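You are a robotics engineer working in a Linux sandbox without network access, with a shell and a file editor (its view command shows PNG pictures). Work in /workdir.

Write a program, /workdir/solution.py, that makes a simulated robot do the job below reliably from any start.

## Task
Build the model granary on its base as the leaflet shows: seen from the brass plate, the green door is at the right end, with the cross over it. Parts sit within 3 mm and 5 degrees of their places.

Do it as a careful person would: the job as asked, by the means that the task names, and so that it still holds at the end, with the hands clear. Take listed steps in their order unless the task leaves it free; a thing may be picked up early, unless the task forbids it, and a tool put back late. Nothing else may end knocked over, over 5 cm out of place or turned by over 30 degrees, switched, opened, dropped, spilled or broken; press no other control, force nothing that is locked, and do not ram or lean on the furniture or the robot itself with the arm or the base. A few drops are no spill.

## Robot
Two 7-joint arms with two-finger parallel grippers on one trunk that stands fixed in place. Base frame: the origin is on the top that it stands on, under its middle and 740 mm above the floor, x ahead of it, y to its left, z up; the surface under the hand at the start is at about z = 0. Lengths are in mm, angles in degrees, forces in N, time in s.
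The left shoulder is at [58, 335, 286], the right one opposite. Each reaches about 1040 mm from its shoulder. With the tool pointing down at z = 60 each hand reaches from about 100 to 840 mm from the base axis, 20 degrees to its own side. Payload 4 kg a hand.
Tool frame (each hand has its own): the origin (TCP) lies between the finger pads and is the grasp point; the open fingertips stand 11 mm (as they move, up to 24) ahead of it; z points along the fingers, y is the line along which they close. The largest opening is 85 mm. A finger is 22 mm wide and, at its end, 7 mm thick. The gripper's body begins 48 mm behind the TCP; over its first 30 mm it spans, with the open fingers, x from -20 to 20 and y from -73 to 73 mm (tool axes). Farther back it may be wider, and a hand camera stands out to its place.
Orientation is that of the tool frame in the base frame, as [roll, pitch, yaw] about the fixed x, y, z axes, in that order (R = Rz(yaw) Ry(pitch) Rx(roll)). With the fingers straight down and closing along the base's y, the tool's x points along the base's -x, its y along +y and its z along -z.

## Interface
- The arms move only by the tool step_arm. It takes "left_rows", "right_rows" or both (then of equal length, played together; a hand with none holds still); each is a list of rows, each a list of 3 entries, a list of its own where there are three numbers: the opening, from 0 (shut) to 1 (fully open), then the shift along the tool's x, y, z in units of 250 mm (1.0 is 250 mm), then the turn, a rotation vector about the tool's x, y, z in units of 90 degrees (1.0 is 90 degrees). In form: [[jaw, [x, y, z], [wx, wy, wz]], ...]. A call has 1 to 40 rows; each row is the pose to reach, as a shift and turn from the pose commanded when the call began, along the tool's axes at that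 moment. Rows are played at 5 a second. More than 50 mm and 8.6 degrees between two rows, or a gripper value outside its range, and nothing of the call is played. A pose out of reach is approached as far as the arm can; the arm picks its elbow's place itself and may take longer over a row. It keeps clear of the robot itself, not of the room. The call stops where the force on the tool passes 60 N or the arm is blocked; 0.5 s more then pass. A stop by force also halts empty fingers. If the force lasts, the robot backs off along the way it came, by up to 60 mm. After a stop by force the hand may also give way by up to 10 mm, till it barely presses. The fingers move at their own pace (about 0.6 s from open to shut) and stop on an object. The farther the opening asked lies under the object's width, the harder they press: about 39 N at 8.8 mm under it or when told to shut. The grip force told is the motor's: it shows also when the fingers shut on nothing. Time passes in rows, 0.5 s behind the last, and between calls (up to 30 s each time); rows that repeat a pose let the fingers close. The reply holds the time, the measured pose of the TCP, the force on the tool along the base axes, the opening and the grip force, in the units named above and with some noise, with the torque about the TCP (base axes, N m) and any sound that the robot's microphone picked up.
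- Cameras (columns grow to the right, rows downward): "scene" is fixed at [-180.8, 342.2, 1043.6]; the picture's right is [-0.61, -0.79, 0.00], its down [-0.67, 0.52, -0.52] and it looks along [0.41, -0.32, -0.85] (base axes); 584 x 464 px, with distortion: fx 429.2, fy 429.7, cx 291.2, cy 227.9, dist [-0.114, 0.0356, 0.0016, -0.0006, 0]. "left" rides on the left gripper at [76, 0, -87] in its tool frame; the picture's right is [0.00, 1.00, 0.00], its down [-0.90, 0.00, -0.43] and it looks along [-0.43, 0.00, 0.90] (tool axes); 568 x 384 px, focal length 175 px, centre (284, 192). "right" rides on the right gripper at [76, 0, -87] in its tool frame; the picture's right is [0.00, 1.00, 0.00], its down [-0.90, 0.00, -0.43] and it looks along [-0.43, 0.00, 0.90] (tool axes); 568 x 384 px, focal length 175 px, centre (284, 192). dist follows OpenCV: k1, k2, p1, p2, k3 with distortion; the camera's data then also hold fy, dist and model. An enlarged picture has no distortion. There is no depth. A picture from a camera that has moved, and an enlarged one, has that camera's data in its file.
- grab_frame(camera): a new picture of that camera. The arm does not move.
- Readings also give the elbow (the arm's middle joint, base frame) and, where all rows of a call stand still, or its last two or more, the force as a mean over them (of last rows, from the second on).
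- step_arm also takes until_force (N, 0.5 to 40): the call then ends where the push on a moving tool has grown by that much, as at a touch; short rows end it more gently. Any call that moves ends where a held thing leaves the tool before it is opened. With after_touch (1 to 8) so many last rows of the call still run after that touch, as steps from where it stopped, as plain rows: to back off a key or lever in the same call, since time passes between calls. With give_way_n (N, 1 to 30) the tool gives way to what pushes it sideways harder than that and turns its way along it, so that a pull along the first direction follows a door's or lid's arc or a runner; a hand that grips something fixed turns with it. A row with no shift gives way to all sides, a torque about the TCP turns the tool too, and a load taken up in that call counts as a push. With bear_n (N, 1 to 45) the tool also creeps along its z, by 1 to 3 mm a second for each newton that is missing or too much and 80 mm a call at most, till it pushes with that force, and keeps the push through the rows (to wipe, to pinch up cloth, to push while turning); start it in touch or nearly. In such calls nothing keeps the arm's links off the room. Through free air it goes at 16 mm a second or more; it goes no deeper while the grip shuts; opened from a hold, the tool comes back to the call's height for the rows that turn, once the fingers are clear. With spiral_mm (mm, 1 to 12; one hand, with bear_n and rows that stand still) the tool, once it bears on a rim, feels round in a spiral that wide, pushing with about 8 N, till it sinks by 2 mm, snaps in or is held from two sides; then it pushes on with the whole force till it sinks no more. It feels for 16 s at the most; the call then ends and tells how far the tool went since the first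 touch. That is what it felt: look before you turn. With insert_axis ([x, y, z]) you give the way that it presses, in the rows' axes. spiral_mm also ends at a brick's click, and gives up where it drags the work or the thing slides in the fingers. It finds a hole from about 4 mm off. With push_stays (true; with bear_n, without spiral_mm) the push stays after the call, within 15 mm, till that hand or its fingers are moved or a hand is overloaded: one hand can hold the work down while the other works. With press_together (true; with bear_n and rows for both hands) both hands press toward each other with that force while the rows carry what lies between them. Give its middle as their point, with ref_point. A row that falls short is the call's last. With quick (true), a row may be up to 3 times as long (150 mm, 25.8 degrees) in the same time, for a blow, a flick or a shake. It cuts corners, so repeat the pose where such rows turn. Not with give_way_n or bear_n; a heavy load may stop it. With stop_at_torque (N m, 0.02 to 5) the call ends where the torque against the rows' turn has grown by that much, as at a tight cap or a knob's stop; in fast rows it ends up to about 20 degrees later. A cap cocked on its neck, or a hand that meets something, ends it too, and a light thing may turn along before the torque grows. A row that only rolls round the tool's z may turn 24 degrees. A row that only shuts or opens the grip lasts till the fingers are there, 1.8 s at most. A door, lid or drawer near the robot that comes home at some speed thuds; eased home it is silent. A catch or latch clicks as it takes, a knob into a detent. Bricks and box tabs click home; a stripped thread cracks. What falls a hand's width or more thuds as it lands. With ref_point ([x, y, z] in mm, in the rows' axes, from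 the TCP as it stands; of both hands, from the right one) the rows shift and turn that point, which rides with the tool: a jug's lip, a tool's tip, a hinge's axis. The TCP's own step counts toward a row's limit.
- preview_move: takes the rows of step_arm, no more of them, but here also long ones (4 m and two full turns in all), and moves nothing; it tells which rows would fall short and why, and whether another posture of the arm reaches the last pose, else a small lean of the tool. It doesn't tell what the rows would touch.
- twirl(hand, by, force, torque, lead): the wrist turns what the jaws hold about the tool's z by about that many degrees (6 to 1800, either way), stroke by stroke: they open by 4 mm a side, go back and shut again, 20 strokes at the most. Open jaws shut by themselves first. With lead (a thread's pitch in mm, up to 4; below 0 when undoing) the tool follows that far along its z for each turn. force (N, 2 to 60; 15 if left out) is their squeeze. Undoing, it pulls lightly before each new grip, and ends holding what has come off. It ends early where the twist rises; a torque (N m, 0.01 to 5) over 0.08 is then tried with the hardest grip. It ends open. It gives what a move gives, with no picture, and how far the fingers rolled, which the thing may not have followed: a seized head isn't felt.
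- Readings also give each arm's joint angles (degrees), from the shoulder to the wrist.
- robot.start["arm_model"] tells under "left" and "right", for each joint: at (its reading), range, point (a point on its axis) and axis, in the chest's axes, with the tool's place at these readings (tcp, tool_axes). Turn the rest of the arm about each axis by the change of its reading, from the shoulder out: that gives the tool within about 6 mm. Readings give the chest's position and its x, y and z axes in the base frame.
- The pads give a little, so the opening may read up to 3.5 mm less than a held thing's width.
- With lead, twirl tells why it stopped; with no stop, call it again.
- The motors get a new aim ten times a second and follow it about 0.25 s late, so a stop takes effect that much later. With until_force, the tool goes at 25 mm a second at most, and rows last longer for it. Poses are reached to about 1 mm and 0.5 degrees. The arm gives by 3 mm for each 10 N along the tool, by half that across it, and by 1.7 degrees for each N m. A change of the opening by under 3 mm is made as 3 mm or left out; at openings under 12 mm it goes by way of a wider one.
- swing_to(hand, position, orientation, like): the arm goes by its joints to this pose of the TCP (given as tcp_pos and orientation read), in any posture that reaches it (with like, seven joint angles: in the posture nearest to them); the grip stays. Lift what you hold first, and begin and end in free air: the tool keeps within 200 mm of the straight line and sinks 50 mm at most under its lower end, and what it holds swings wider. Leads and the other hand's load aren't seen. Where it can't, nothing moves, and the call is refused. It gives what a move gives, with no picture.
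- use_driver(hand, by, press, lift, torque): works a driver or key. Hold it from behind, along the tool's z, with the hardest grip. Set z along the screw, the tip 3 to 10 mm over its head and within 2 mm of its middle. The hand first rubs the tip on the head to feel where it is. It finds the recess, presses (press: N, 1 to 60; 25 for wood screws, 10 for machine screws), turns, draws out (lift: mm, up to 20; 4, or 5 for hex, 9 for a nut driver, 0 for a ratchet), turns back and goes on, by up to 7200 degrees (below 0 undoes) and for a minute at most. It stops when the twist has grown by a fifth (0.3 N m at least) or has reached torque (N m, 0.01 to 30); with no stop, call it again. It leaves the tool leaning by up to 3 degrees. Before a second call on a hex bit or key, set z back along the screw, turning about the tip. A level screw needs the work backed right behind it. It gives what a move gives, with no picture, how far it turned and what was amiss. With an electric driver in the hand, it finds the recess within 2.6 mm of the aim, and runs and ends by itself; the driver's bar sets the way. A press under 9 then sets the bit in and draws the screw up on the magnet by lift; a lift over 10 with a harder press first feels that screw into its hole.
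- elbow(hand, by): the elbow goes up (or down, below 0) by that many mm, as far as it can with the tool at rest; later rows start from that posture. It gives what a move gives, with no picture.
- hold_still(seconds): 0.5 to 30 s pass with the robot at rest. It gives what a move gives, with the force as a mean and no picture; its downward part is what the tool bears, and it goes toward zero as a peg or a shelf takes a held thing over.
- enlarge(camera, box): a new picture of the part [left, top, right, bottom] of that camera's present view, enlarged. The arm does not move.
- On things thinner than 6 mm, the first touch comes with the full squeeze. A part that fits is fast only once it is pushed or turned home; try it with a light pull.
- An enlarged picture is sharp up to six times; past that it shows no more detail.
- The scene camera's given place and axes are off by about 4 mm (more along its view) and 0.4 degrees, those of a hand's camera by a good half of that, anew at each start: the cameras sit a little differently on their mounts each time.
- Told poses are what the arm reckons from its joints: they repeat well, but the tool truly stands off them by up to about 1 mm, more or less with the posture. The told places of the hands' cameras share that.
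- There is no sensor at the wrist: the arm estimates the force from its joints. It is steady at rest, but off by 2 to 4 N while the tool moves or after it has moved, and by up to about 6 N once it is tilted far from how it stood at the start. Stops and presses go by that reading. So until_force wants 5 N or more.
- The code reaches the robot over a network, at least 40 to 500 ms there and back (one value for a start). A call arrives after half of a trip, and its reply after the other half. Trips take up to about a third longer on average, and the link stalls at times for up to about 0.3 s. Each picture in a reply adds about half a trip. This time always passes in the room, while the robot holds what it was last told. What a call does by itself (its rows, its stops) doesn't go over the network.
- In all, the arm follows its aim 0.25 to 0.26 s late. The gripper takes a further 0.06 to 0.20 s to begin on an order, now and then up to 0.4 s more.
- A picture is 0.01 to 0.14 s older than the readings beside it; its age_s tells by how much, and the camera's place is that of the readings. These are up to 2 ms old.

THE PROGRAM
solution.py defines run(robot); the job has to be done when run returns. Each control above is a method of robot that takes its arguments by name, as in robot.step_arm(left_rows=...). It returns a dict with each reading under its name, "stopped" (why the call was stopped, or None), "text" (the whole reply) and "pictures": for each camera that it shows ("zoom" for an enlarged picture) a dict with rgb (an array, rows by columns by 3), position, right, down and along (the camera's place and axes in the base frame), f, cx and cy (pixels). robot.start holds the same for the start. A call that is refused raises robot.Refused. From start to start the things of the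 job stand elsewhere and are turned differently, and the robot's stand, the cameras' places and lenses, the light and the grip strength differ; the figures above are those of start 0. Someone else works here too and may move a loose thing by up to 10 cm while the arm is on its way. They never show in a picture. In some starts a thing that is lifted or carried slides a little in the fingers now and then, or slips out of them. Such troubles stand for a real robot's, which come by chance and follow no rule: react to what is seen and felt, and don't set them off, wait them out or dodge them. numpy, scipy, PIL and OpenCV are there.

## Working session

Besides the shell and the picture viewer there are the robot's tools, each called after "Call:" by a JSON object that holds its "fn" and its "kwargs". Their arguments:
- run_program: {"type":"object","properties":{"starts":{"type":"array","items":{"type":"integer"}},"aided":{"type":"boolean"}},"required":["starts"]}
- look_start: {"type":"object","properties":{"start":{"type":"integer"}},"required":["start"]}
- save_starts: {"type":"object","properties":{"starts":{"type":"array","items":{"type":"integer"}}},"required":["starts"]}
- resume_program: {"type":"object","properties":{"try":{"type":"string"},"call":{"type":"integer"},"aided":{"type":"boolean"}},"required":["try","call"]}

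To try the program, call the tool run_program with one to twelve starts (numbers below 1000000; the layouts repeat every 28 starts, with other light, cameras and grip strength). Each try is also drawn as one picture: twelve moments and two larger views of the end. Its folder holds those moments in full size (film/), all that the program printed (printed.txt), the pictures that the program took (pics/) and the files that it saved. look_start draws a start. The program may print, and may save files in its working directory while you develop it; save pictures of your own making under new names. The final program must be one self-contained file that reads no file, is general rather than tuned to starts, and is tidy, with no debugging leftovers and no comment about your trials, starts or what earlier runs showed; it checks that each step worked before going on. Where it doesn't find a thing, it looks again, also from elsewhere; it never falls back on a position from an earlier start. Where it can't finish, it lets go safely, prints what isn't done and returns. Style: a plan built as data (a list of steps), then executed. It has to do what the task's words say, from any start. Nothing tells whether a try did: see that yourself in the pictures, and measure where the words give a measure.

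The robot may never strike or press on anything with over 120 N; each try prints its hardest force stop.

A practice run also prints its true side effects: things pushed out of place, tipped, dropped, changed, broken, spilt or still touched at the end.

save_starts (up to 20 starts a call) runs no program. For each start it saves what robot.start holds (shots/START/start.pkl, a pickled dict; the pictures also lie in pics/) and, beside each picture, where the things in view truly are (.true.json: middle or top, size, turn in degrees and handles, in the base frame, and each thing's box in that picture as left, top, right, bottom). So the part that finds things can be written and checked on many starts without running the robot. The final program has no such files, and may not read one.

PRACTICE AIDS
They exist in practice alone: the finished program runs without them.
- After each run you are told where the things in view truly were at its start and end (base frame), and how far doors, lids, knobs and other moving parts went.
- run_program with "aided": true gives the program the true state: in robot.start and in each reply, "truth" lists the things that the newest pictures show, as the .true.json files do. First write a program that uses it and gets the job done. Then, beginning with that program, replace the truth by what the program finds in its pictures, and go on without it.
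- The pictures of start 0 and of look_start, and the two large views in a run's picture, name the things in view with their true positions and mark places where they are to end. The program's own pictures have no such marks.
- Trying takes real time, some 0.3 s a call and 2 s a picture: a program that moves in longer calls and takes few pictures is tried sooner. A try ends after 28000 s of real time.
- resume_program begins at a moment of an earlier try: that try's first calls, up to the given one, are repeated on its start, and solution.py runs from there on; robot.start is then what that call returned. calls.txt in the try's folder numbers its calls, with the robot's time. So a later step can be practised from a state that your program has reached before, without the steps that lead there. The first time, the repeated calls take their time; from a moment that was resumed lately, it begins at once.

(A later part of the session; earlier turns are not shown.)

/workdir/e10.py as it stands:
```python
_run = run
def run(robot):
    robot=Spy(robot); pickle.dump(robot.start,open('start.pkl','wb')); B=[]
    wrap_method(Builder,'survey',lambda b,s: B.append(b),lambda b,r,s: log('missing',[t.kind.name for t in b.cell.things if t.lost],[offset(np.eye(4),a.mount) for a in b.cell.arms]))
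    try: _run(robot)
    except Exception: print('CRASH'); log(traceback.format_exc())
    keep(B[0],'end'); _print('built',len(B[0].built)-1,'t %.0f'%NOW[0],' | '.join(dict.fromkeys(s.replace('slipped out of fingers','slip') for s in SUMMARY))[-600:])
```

View /workdir/v/fin0.png

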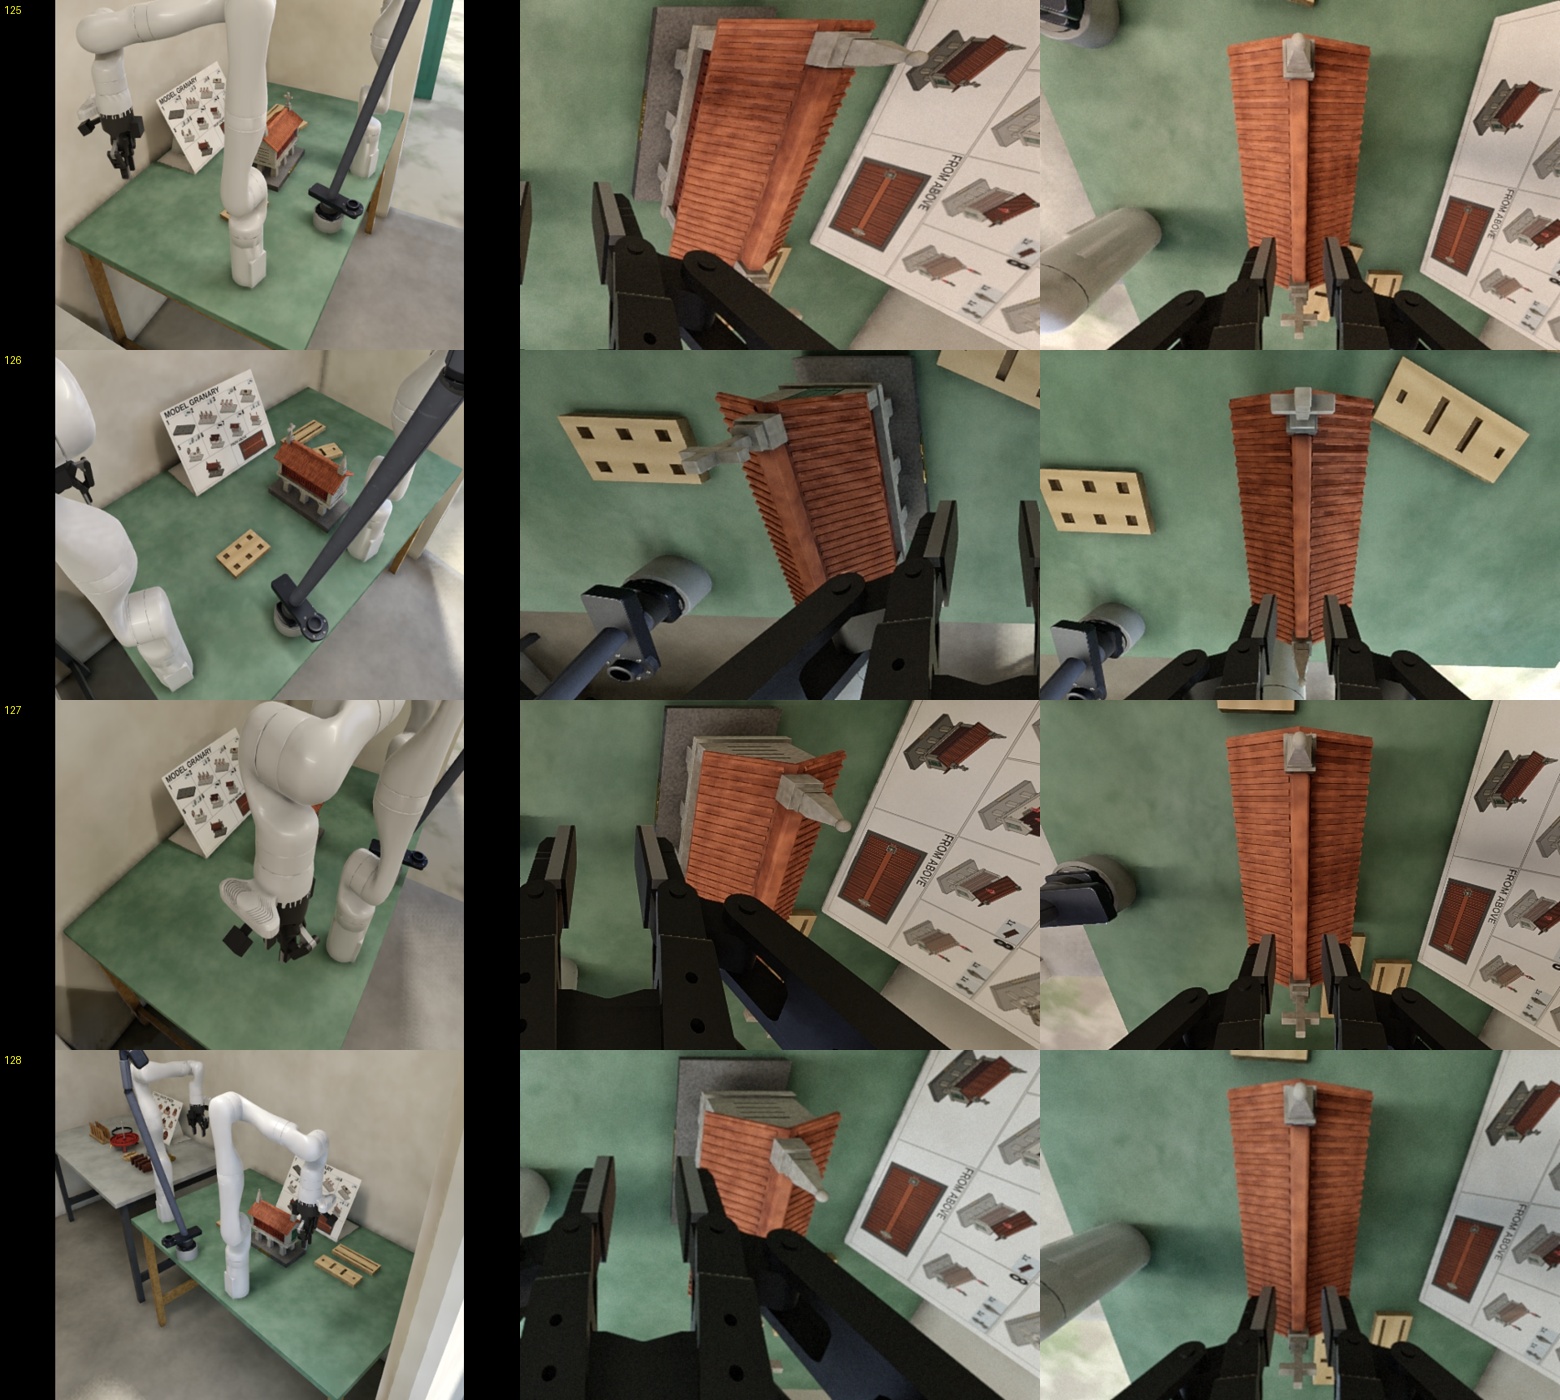

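View /workdir/v/fin1.png

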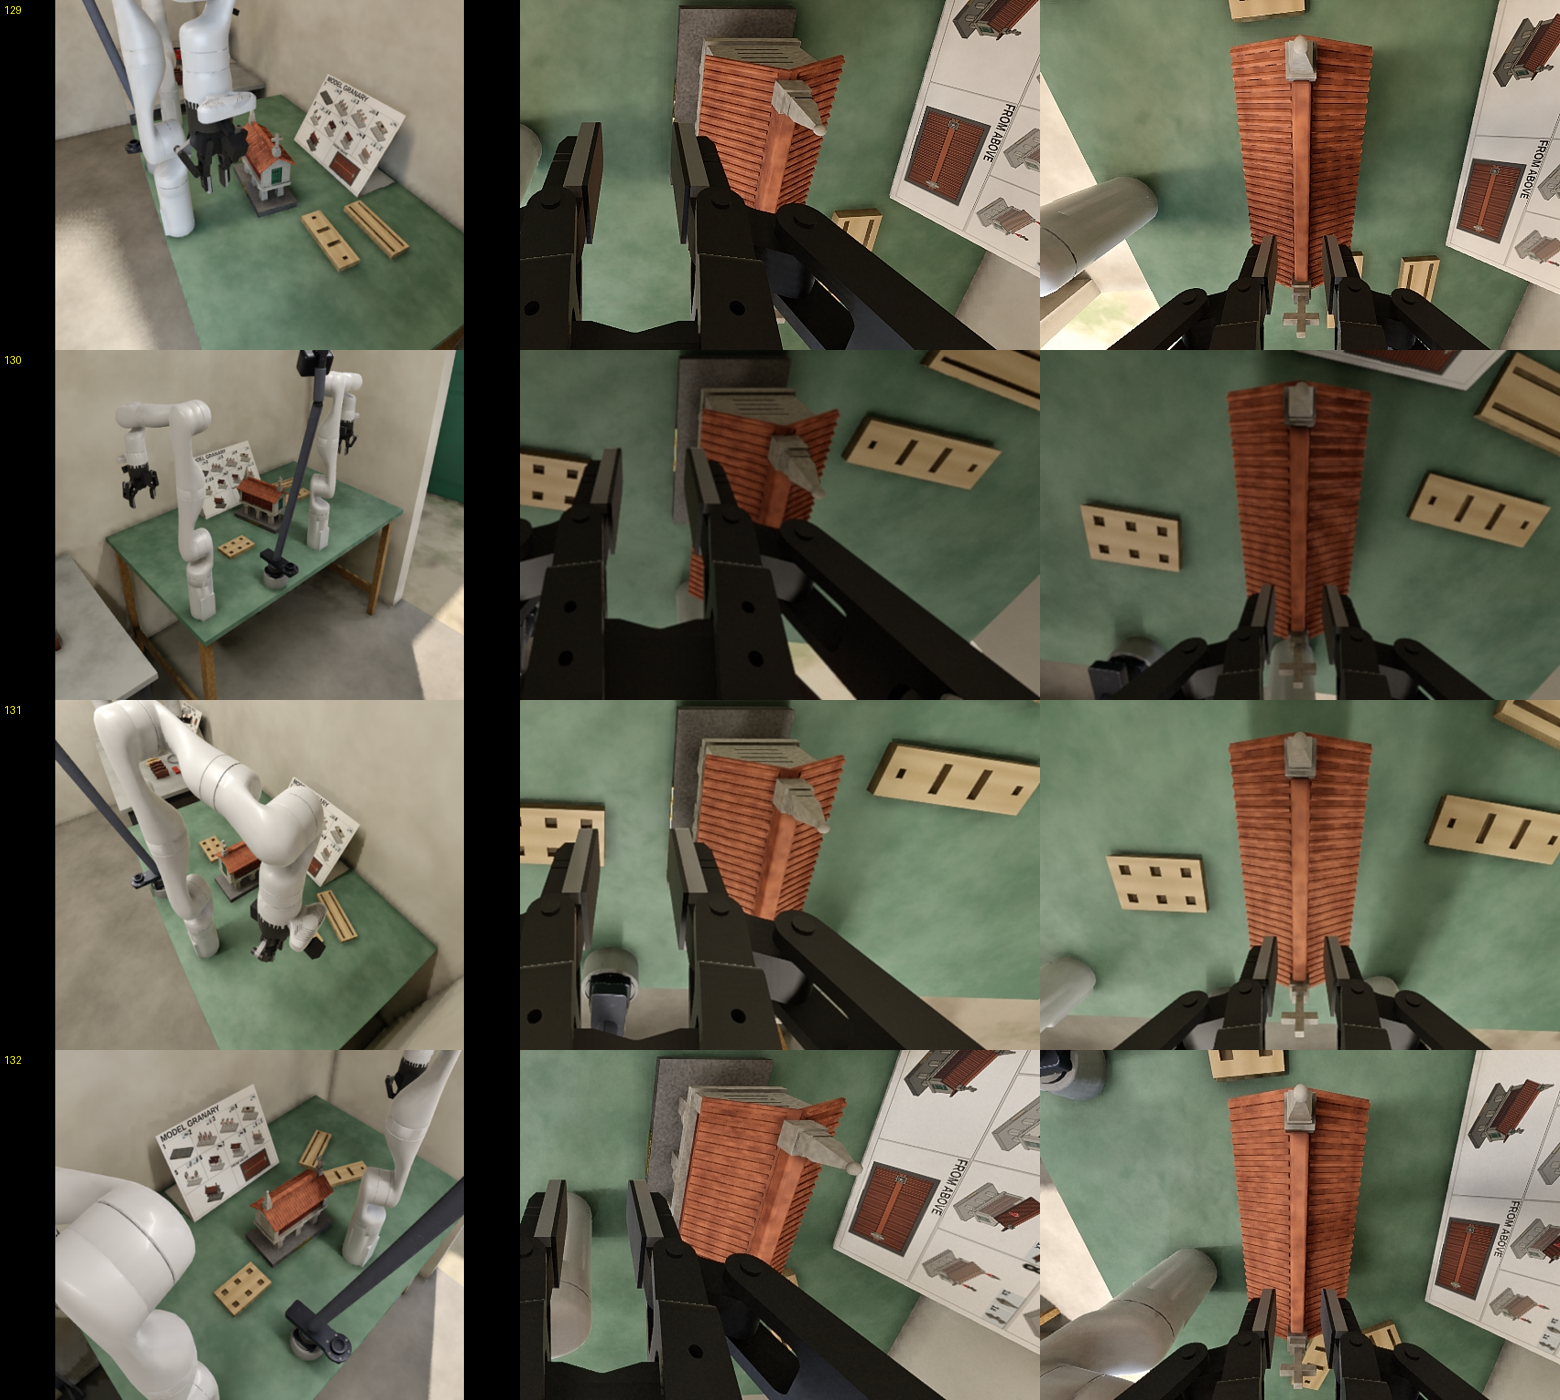

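View /workdir/v/fin2.png

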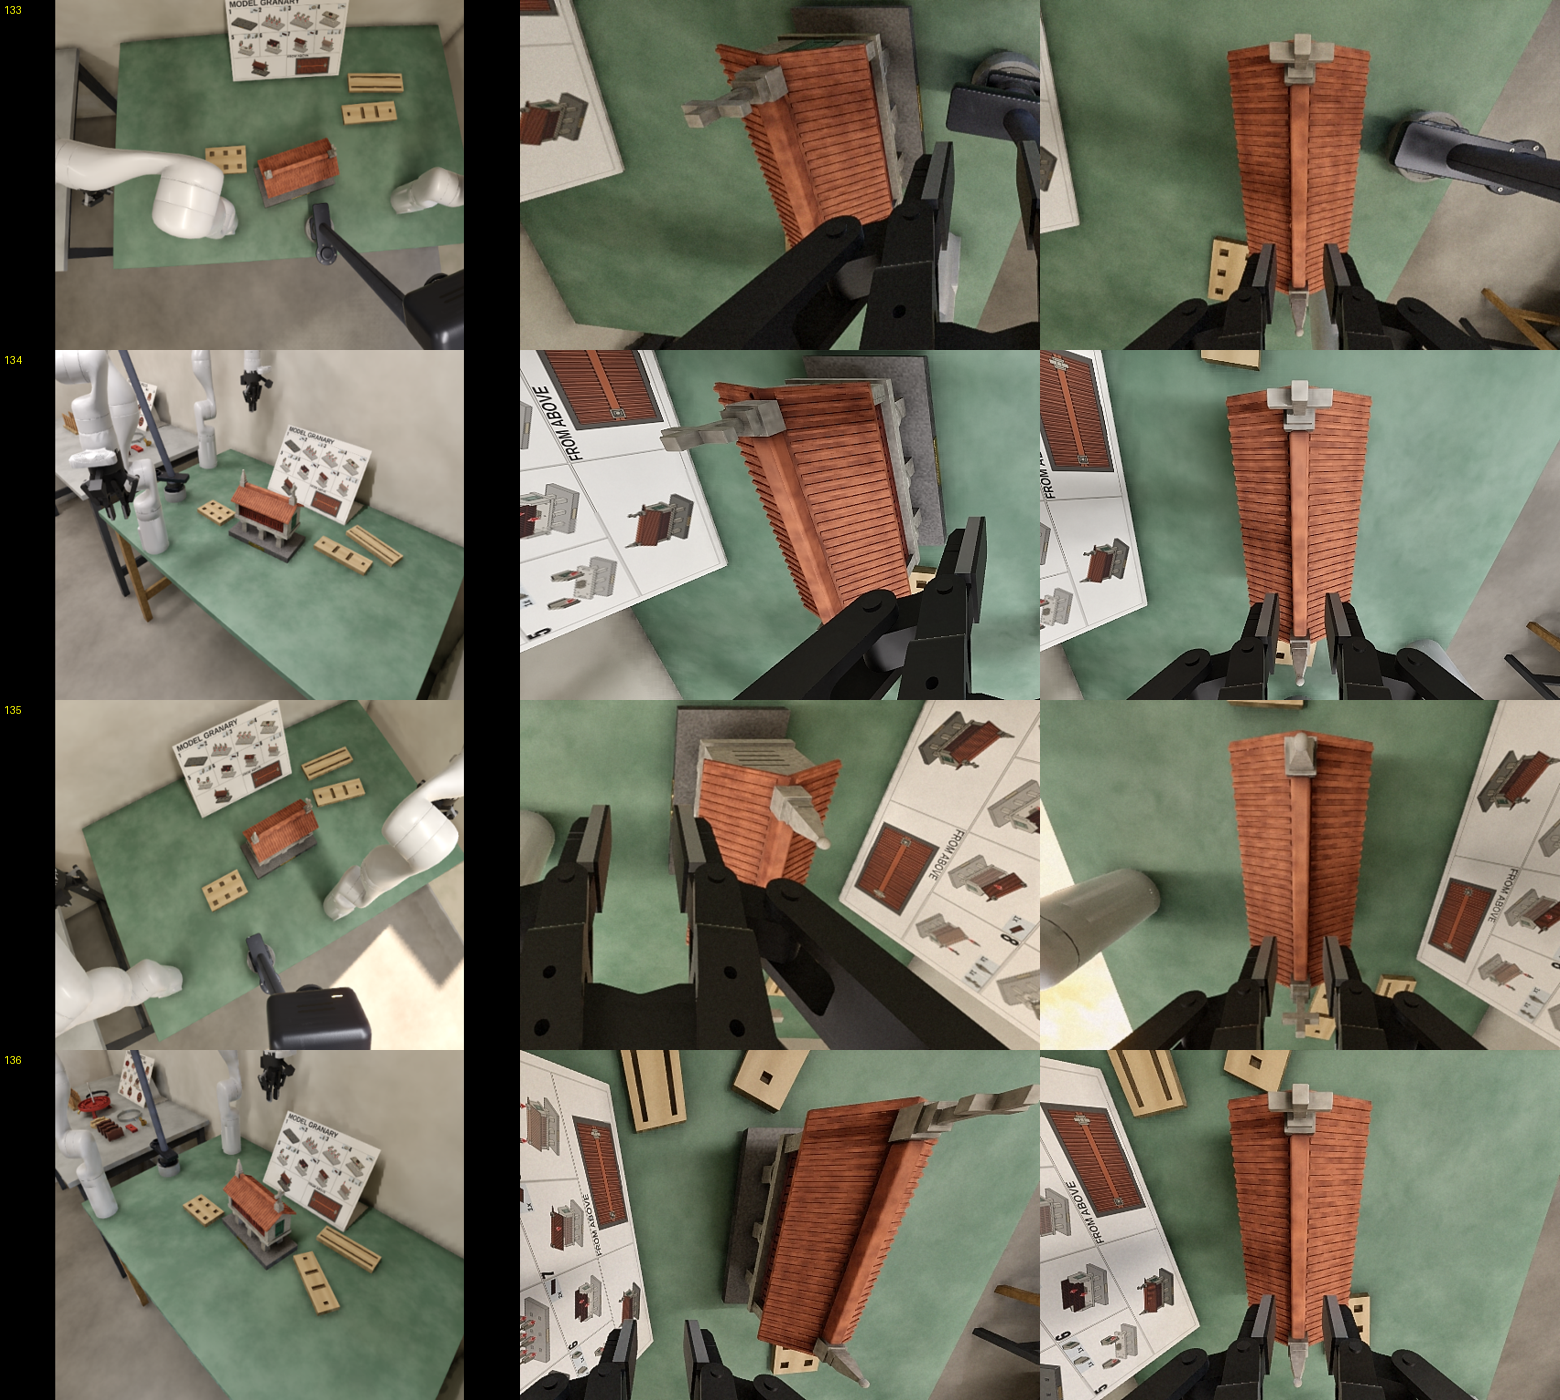

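```bash
cd /workdir && cat src/j_steps.py; cat pl.py; cat pp.py; head -c 900 runs/057_start131/calls.txt; echo; grep -v -E "step_arm|enlarge|preview_move" runs/057_start131/calls.txt | cut -c1-200 | head -20; cat runs/057_start131/printed.txt
```

```text
# ---------------------------------------------------------------- the plan

# Find everything on the table.
Survey = namedtuple("Survey", "name")

# Bring nearer whatever would be hard to get at when its turn comes.
MakeRoom = namedtuple("MakeRoom", "name")

# Bring a part of some kind to its place in the base's frame.  It slides down into that over the last `rise`
# millimetres, guided by the parts of the steps that are named under `on`, and is led in by way of any `vias`.
Put = namedtuple("Put", "name kind place rise on vias", defaults=[()])

# Shift the first of a group of built parts, and the others with it, unless it is `within` so much of its place.
Centre = namedtuple("Centre", "name group within")

# A groove's inner lip is the higher one: a wall passes well outside it, and leans on it to pass the outer lip.
PAST_LIPS = [(0, -1.9, 76.5), (0, -1.9, 72.3), (0, 0.8, 67.7), (0, 0.8, 63.0)]

PLAN = [
    Survey("looking over the table"),
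    MakeRoom("making room"),
    *(Put(f"pillar {k}", PILLAR, shift(x, y, 12.0), 10.0, ["base"]) for k, (x, y) in enumerate(SOCKETS, 1)),
    *(Put(f"capstone {k}", CAPSTONE, shift(x, y, 68.0), 21.0, [f"pillar {k}"]) for k, (x, y) in enumerate(SOCKETS, 1)),
    Put("floor", FLOOR, shift(z=79.0), 10.0, ["base"]),
    Put("door gable", DOOR_GABLE, shift(ENDS[0], 0, 91.0), 10.0, ["floor"]),
    Put("plain gable", PLAIN_GABLE, shift(ENDS[1], 0, 91.0) @ turn(z=180), 10.0, ["floor"]),
    Put("front wall", WALL, shift(0, -37.8, 91.0), 73.5, ["door gable", "plain gable"], PAST_LIPS),
    Put("back wall", WALL, shift(0, 37.8, 91.0) @ turn(z=180), 73.5, ["door gable", "plain gable"], PAST_LIPS),
    Centre("centring the floor", ["floor", "door gable", "plain gable", "front wall", "back wall"], 1.4),
    Put("roof", ROOF, shift(z=150.0), 36.0, ["door gable", "plain gable"]),
    Put("cross", CROSS, shift(ENDS[0], 0, 197.0), 10.0, ["roof"]),
    Put("pinnacle", PINNACLE, shift(ENDS[1], 0, 197.0), 10.0, ["roof"]),
    Centre("centring the roof", ["roof", "cross", "pinnacle"], 1.9),
]
PUTS = [step for step in PLAN if isinstance(step, Put)]


"rebuild things from a plain run's pictures"
from dev import *
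import json,fake
from pp import pics
class Plain:
    def __init__(s,run):
        s.run=run; n=int(run.split('start')[1]); s.P={p[0]:p[2] for p in pics(run)[0]}
        r=s.r=fake.Fake(0); r.start=pickle.load(open(f'shots/{n}/start.pkl','rb')); r.state=dict(r.start); s.b=Builder(r); c=s.c=r.cell=s.b.cell
        f=f'runs/{run}/stock.pkl'
        if not os.path.exists(f):
            W={a:[] for a in c.arms}
            for k in s.P:
                v=s.view(k)
                if abs(v.focus-350.7)>1: break
                W[v.arm].append(c.screened(v.arm,v))
            c.take_stock(W); c.orient(sum(W.values(),[]))
            pickle.dump(([(a.mount,a.tint) for a in c.arms],[(t.kind.name,t.pose,t.place,t.lost,t.carrier and c.things.index(t.carrier)) for t in c.things],c.bounds,[c.rests[a] for a in c.arms]),open(f,'wb'))
        M,T,c.bounds,R=pickle.load(open(f,'rb')); c.rests=dict(zip(c.arms,R))
        for a,m in zip(c.arms,M): a.mount,a.tint=m
        c.things=[Thing(KINDS[t[0]],t[1]) for t in T]
        for t,x in zip(c.things,T): t.place,t.lost,t.carrier=x[2],x[3],x[4] and c.things[x[4]]
        s.b.built['base'],=c.of_kind(BASE)
    def view(s,k,hand=None,width=85):
        d=json.load(open(s.P[k][:-4]+'.json')); d['rgb']=cv2.imread(s.P[k])[...,::-1].copy(); told=View(d).told
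        arm=s.c.arms[hand] if hand is not None else min(s.c.arms,key=lambda a: abs((a.polar(told@inverse(a.lens))[1]*a.side+75+10)%20-10)+np.abs(a.polar(told@inverse(a.lens))[0]-np.array([270,300,430,580,760])).min())
        arm.pose=arm.aim=told@inverse(arm.lens); arm.width=width; arm.elbow=arm.postures([arm.pose])[1][0]
        o=s.c.other(arm); o.pose=o.aim=s.c.rests[o]; o.elbow=o.postures([o.pose])[1][0]
        v=View(d,arm.mount,arm.hand(arm.pose,width)); v.tint=arm.tint; v.arm=arm; v.tool=arm.pose; v.name=str(k); return v
    def build(s,upto):
        b=s.b
        for k,st in enumerate(PLAN):
            if st.name==upto: b.done=k; return
            if isinstance(st,Put):
                t=next(t for t in b.loose() if t.kind is st.kind); t.place,t.carrier,t.pose=st.place,b.built['base'],b.built['base'].pose@st.place; b.built[st.name]=t
"pp.py RUN from to [every] [cols] : contact sheet of a plain run's pictures by call number"
import sys,glob,cv2,json,numpy as np
def pics(run):
    C=[l.split() for l in open(f'runs/{run}/calls.txt')]; E=[(int(c[0]),float(c[1])) for c in C if c[3]=='enlarge']
    F=sorted(glob.glob(f'runs/{run}/pics/*_zoom.png'),key=lambda f:int(f.split('/')[-1].split('_')[0]))
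    return [(n,t,f) for (n,t),f in zip(E,F)],len(E)
if __name__=='__main__':
    P,ne=pics(sys.argv[1]); print(len(P),ne)
    if ',' in sys.argv[2]: S=[p for p in P if str(p[0]) in sys.argv[2].split(',')]; cols=int(sys.argv[3])
    else:
        a,b=map(int,sys.argv[2:4]); ev=int(sys.argv[4]) if len(sys.argv)>4 else 1; cols=int(sys.argv[5]) if len(sys.argv)>5 else 6
        S=[p for p in P if a<=p[0]<=b][::ev]
    w=1560//cols; ims=[]
    for n,t,f in S:
        im=cv2.imread(f); im=cv2.resize(im,(w,w*384//568),interpolation=cv2.INTER_AREA); cv2.putText(im,'%d %.0fs'%(n,t),(2,12),0,.45,(0,255,255),1); ims.append(im)
    ims+=[ims[0]*0]*(-len(ims)%cols); cv2.imwrite('v/a.png',np.vstack([np.hstack(ims[k:k+cols]) for k in range(0,len(ims),cols)]))
1 4.1 s step_arm
2 6.3 s step_arm
3 8.4 s swing_to
4 12.6 s step_arm
5 13.9 s step_arm
6 15.2 s swing_to
7 15.9 s preview_move
8 18.5 s step_arm
9 18.8 s preview_move
10 20.0 s step_arm
11 20.2 s enlarge
12 20.7 s enlarge
13 21.2 s preview_move
14 23.2 s step_arm
15 23.4 s enlarge
16 23.8 s enlarge
17 24.3 s preview_move
18 26.5 s step_arm
19 26.7 s enlarge
20 27.1 s enlarge
21 27.6 s preview_move
22 29.8 s step_arm
23 30.1 s enlarge
24 30.4 s enlarge
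25 30.9 s preview_move
26 34.2 s step_arm
27 35.3 s step_arm
28 35.6 s enlarge
29 36.0 s enlarge
30 36.4 s preview_move
31 38.4 s step_arm
32 40.8 s swing_to
33 41.0 s enlarge
34 41.4 s enlarge
35 41.8 s preview_move
36 45.0 s step_arm
37 45.9 s step_arm
38 46.2 s enlarge
39 46.6 s enlarge
40 47.0 s preview_move
41 49.7 s step_arm
42 50.0 s enlarge
43 50.3 s enlarge
44 50.8 s preview_move
45 54.0 s step_arm
46 57.1 s step_arm
47 58.3 s step
3 8.4 s swing_to
6 15.2 s swing_to
32 40.8 s swing_to
52 66.9 s swing_to
59 79.5 s swing_to
82 113.8 s swing_to
91 159.4 s swing_to
95 168.7 s swing_to
112 193.3 s swing_to
166 267.1 s swing_to
440 608.6 s swing_to
567 772.1 s swing_to
842 1121.8 s swing_to
844 1128.0 s swing_to
The granary is built.
```

View /workdir/runs/057_start131/film.png

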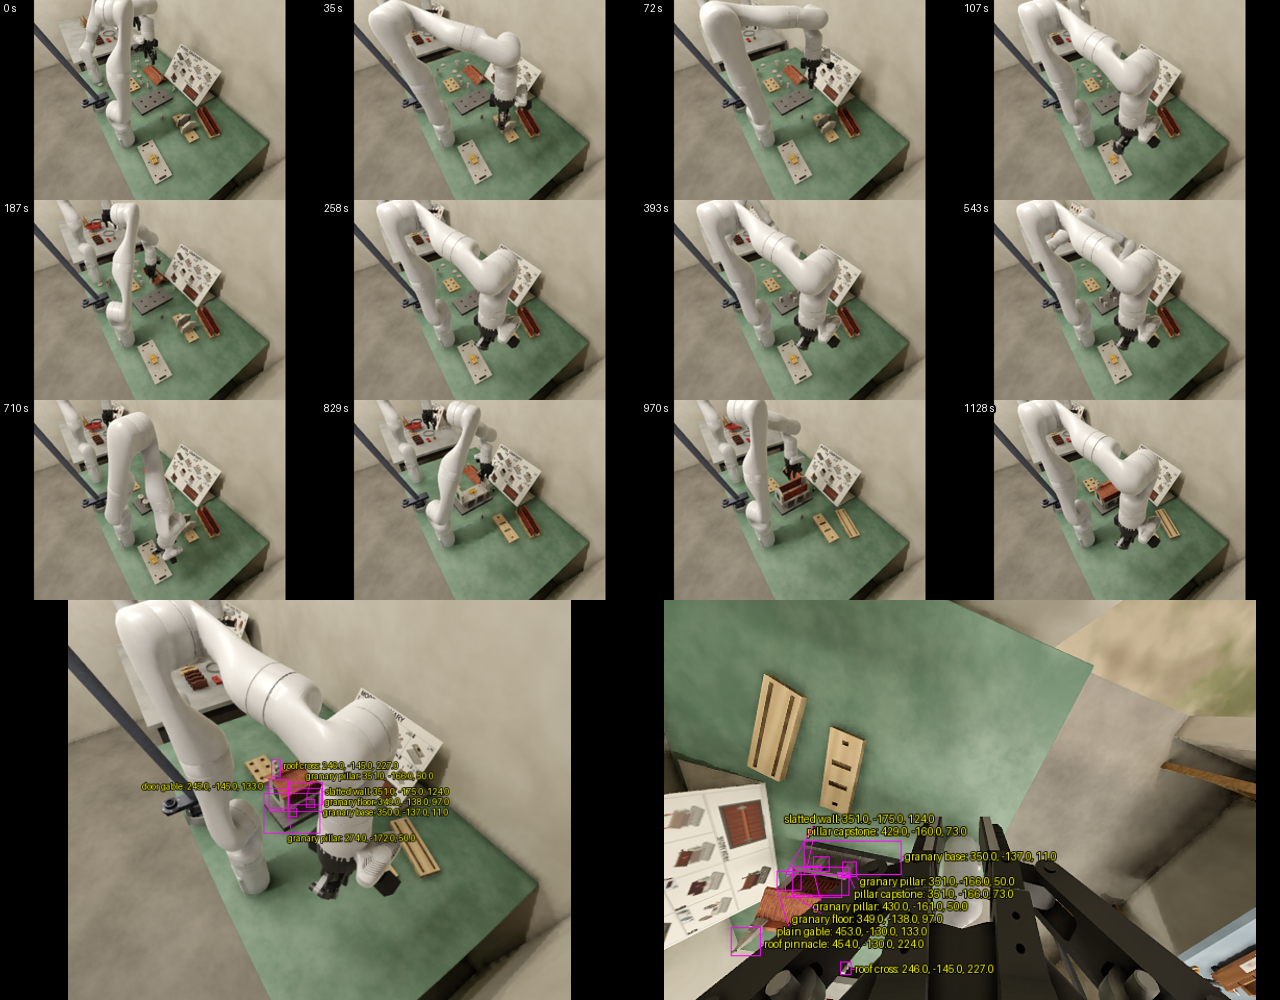

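```bash
cd /workdir && cat core.py devlog.py e10.py > solution.py
```

```text
(no output)
```

Call:
{"fn": "run_program", "kwargs": {"starts": [131,132], "aided": true}}

```text
start 131: the program ran to its end; ended at 1126 s after 842 calls; force stops 0; side effects: none; picture: runs/058_start131/film.png
truly, at the start (base frame, mm): granary base middle [350.0, -137.0, 11.0], turned -176.0 degrees; granary pillar middle [243.0, 285.0, 39.0], turned 179.0 degrees; pillar capstone middle [384.0, 252.0, 6.0], turned -101.0 degrees; granary pillar middle [354.0, 57.0, 39.0], turned 66.0 degrees; pillar capstone middle [329.0, 400.0, 6.0], turned -118.0 degrees; granary pillar middle [115.0, 171.0, 39.0], turned -90.0 degrees; pillar capstone middle [390.0, 172.0, 6.0], turned -19.0 degrees; granary pillar middle [443.0, 313.0, 39.0], turned -11.0 degrees; pillar capstone middle [65.0, 244.0, 6.0], turned -166.0 degrees; granary pillar middle [392.0, 0.0, 39.0], turned -89.0 degrees; pillar capstone middle [472.0, 383.0, 6.0], turned -147.0 degrees; granary pillar middle [141.0, 217.0, 39.0], turned -26.0 degrees; pillar capstone middle [560.0, 344.0, 6.0], turned -83.0 degrees; granary floor middle [135.0, -522.0, 19.0], turned -93.0 degrees; door gable middle [413.0, -416.0, 59.0], turned 86.0 degrees; plain gable middle [409.0, -472.0, 59.0], turned -94.0 degrees
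truly, at the end (base frame, mm): granary base middle [350.0, -137.0, 11.0], turned -176.0 degrees; pillar capstone middle [430.0, -160.0, 73.0], turned 158.0 degrees; granary pillar middle [430.0, -160.0, 50.0], turned 94.0 degrees; pillar capstone middle [271.0, -114.0, 73.0], turned 80.0 degrees; pillar capstone middle [425.0, -102.0, 73.0], turned -75.0 degrees; granary pillar middle [274.0, -172.0, 50.0], turned 4.0 degrees; granary pillar middle [425.0, -103.0, 50.0], turned 94.0 degrees; pillar capstone middle [274.0, -173.0, 73.0], turned -23.0 degrees; granary pillar middle [352.0, -166.0, 50.0], turned 5.0 degrees; pillar capstone middle [352.0, -166.0, 73.0], turned -123.0 degrees; granary floor middle [350.0, -137.0, 97.0], turned 4.0 degrees; door gable middle [247.0, -144.0, 133.0], turned -176.0 degrees; plain gable middle [454.0, -129.0, 133.0], turned 4.0 degrees; roof cross middle [248.0, -144.0, 227.0], turned -176.0 degrees; roof pinnacle middle [455.0, -129.0, 224.0], turned 5.0 degrees; slatted wall middle [353.0, -175.0, 124.0], turned 4.0 degrees
built 20 t 1126 838:The granary is built.

start 132: the program ran to its end; ended at 1225 s after 921 calls; force stops 0; side effects: none; picture: runs/058_start132/film.png
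truly, at the start (base frame, mm): granary base middle [272.0, -241.0, 11.0], turned -98.0 degrees; granary pillar middle [121.0, -91.0, 39.0], turned -70.0 degrees; pillar capstone middle [322.0, 174.0, 6.0], turned 137.0 degrees; granary pillar middle [463.0, -181.0, 39.0], turned 84.0 degrees; pillar capstone middle [329.0, 284.0, 6.0], turned -166.0 degrees; granary pillar middle [188.0, 179.0, 39.0], turned 118.0 degrees; pillar capstone middle [327.0, -54.0, 6.0], turned 64.0 degrees; granary pillar middle [380.0, 159.0, 39.0], turned -63.0 degrees; pillar capstone middle [359.0, 14.0, 6.0], turned -5.0 degrees; granary pillar middle [132.0, 246.0, 39.0], turned 82.0 degrees; pillar capstone middle [357.0, 84.0, 6.0], turned -47.0 degrees; granary pillar middle [398.0, -225.0, 39.0], turned -175.0 degrees; pillar capstone middle [408.0, 252.0, 6.0], turned -96.0 degrees; granary floor middle [8.0, -519.0, 19.0], turned 91.0 degrees; door gable middle [296.0, -555.0, 59.0], turned 64.0 degrees; plain gable middle [271.0, -605.0, 59.0], turned -116.0 degrees
truly, at the end (base frame, mm): granary base middle [272.0, -241.0, 11.0], turned -98.0 degrees; granary pillar middle [255.0, -160.0, 50.0], turned -8.0 degrees; pillar capstone middle [302.0, -245.0, 73.0], turned 127.0 degrees; granary pillar middle [244.0, -237.0, 50.0], turned 82.0 degrees; pillar capstone middle [290.0, -323.0, 73.0], turned 7.0 degrees; granary pillar middle [233.0, -314.0, 50.0], turned 172.0 degrees; pillar capstone middle [255.0, -160.0, 73.0], turned 132.0 degrees; granary pillar middle [302.0, -245.0, 50.0], turned -98.0 degrees; pillar capstone middle [313.0, -169.0, 73.0], turned -88.0 degrees; granary pillar middle [291.0, -323.0, 50.0], turned 82.0 degrees; pillar capstone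 middle [243.0, -238.0, 73.0], turned -85.0 degrees; granary pillar middle [313.0, -168.0, 50.0], turned 172.0 degrees; pillar capstone middle [233.0, -315.0, 73.0], turned -14.0 degrees; granary floor middle [273.0, -241.0, 97.0], turned -98.0 degrees; door gable middle [259.0, -344.0, 133.0], turned -98.0 degrees; plain gable middle [288.0, -138.0, 133.0], turned 82.0 degrees
built 20 t 1225 383:capstone 4: capstone is not where it was | 844:pinnacle: pinnacle is not where it was | 916:The granary is built.
```

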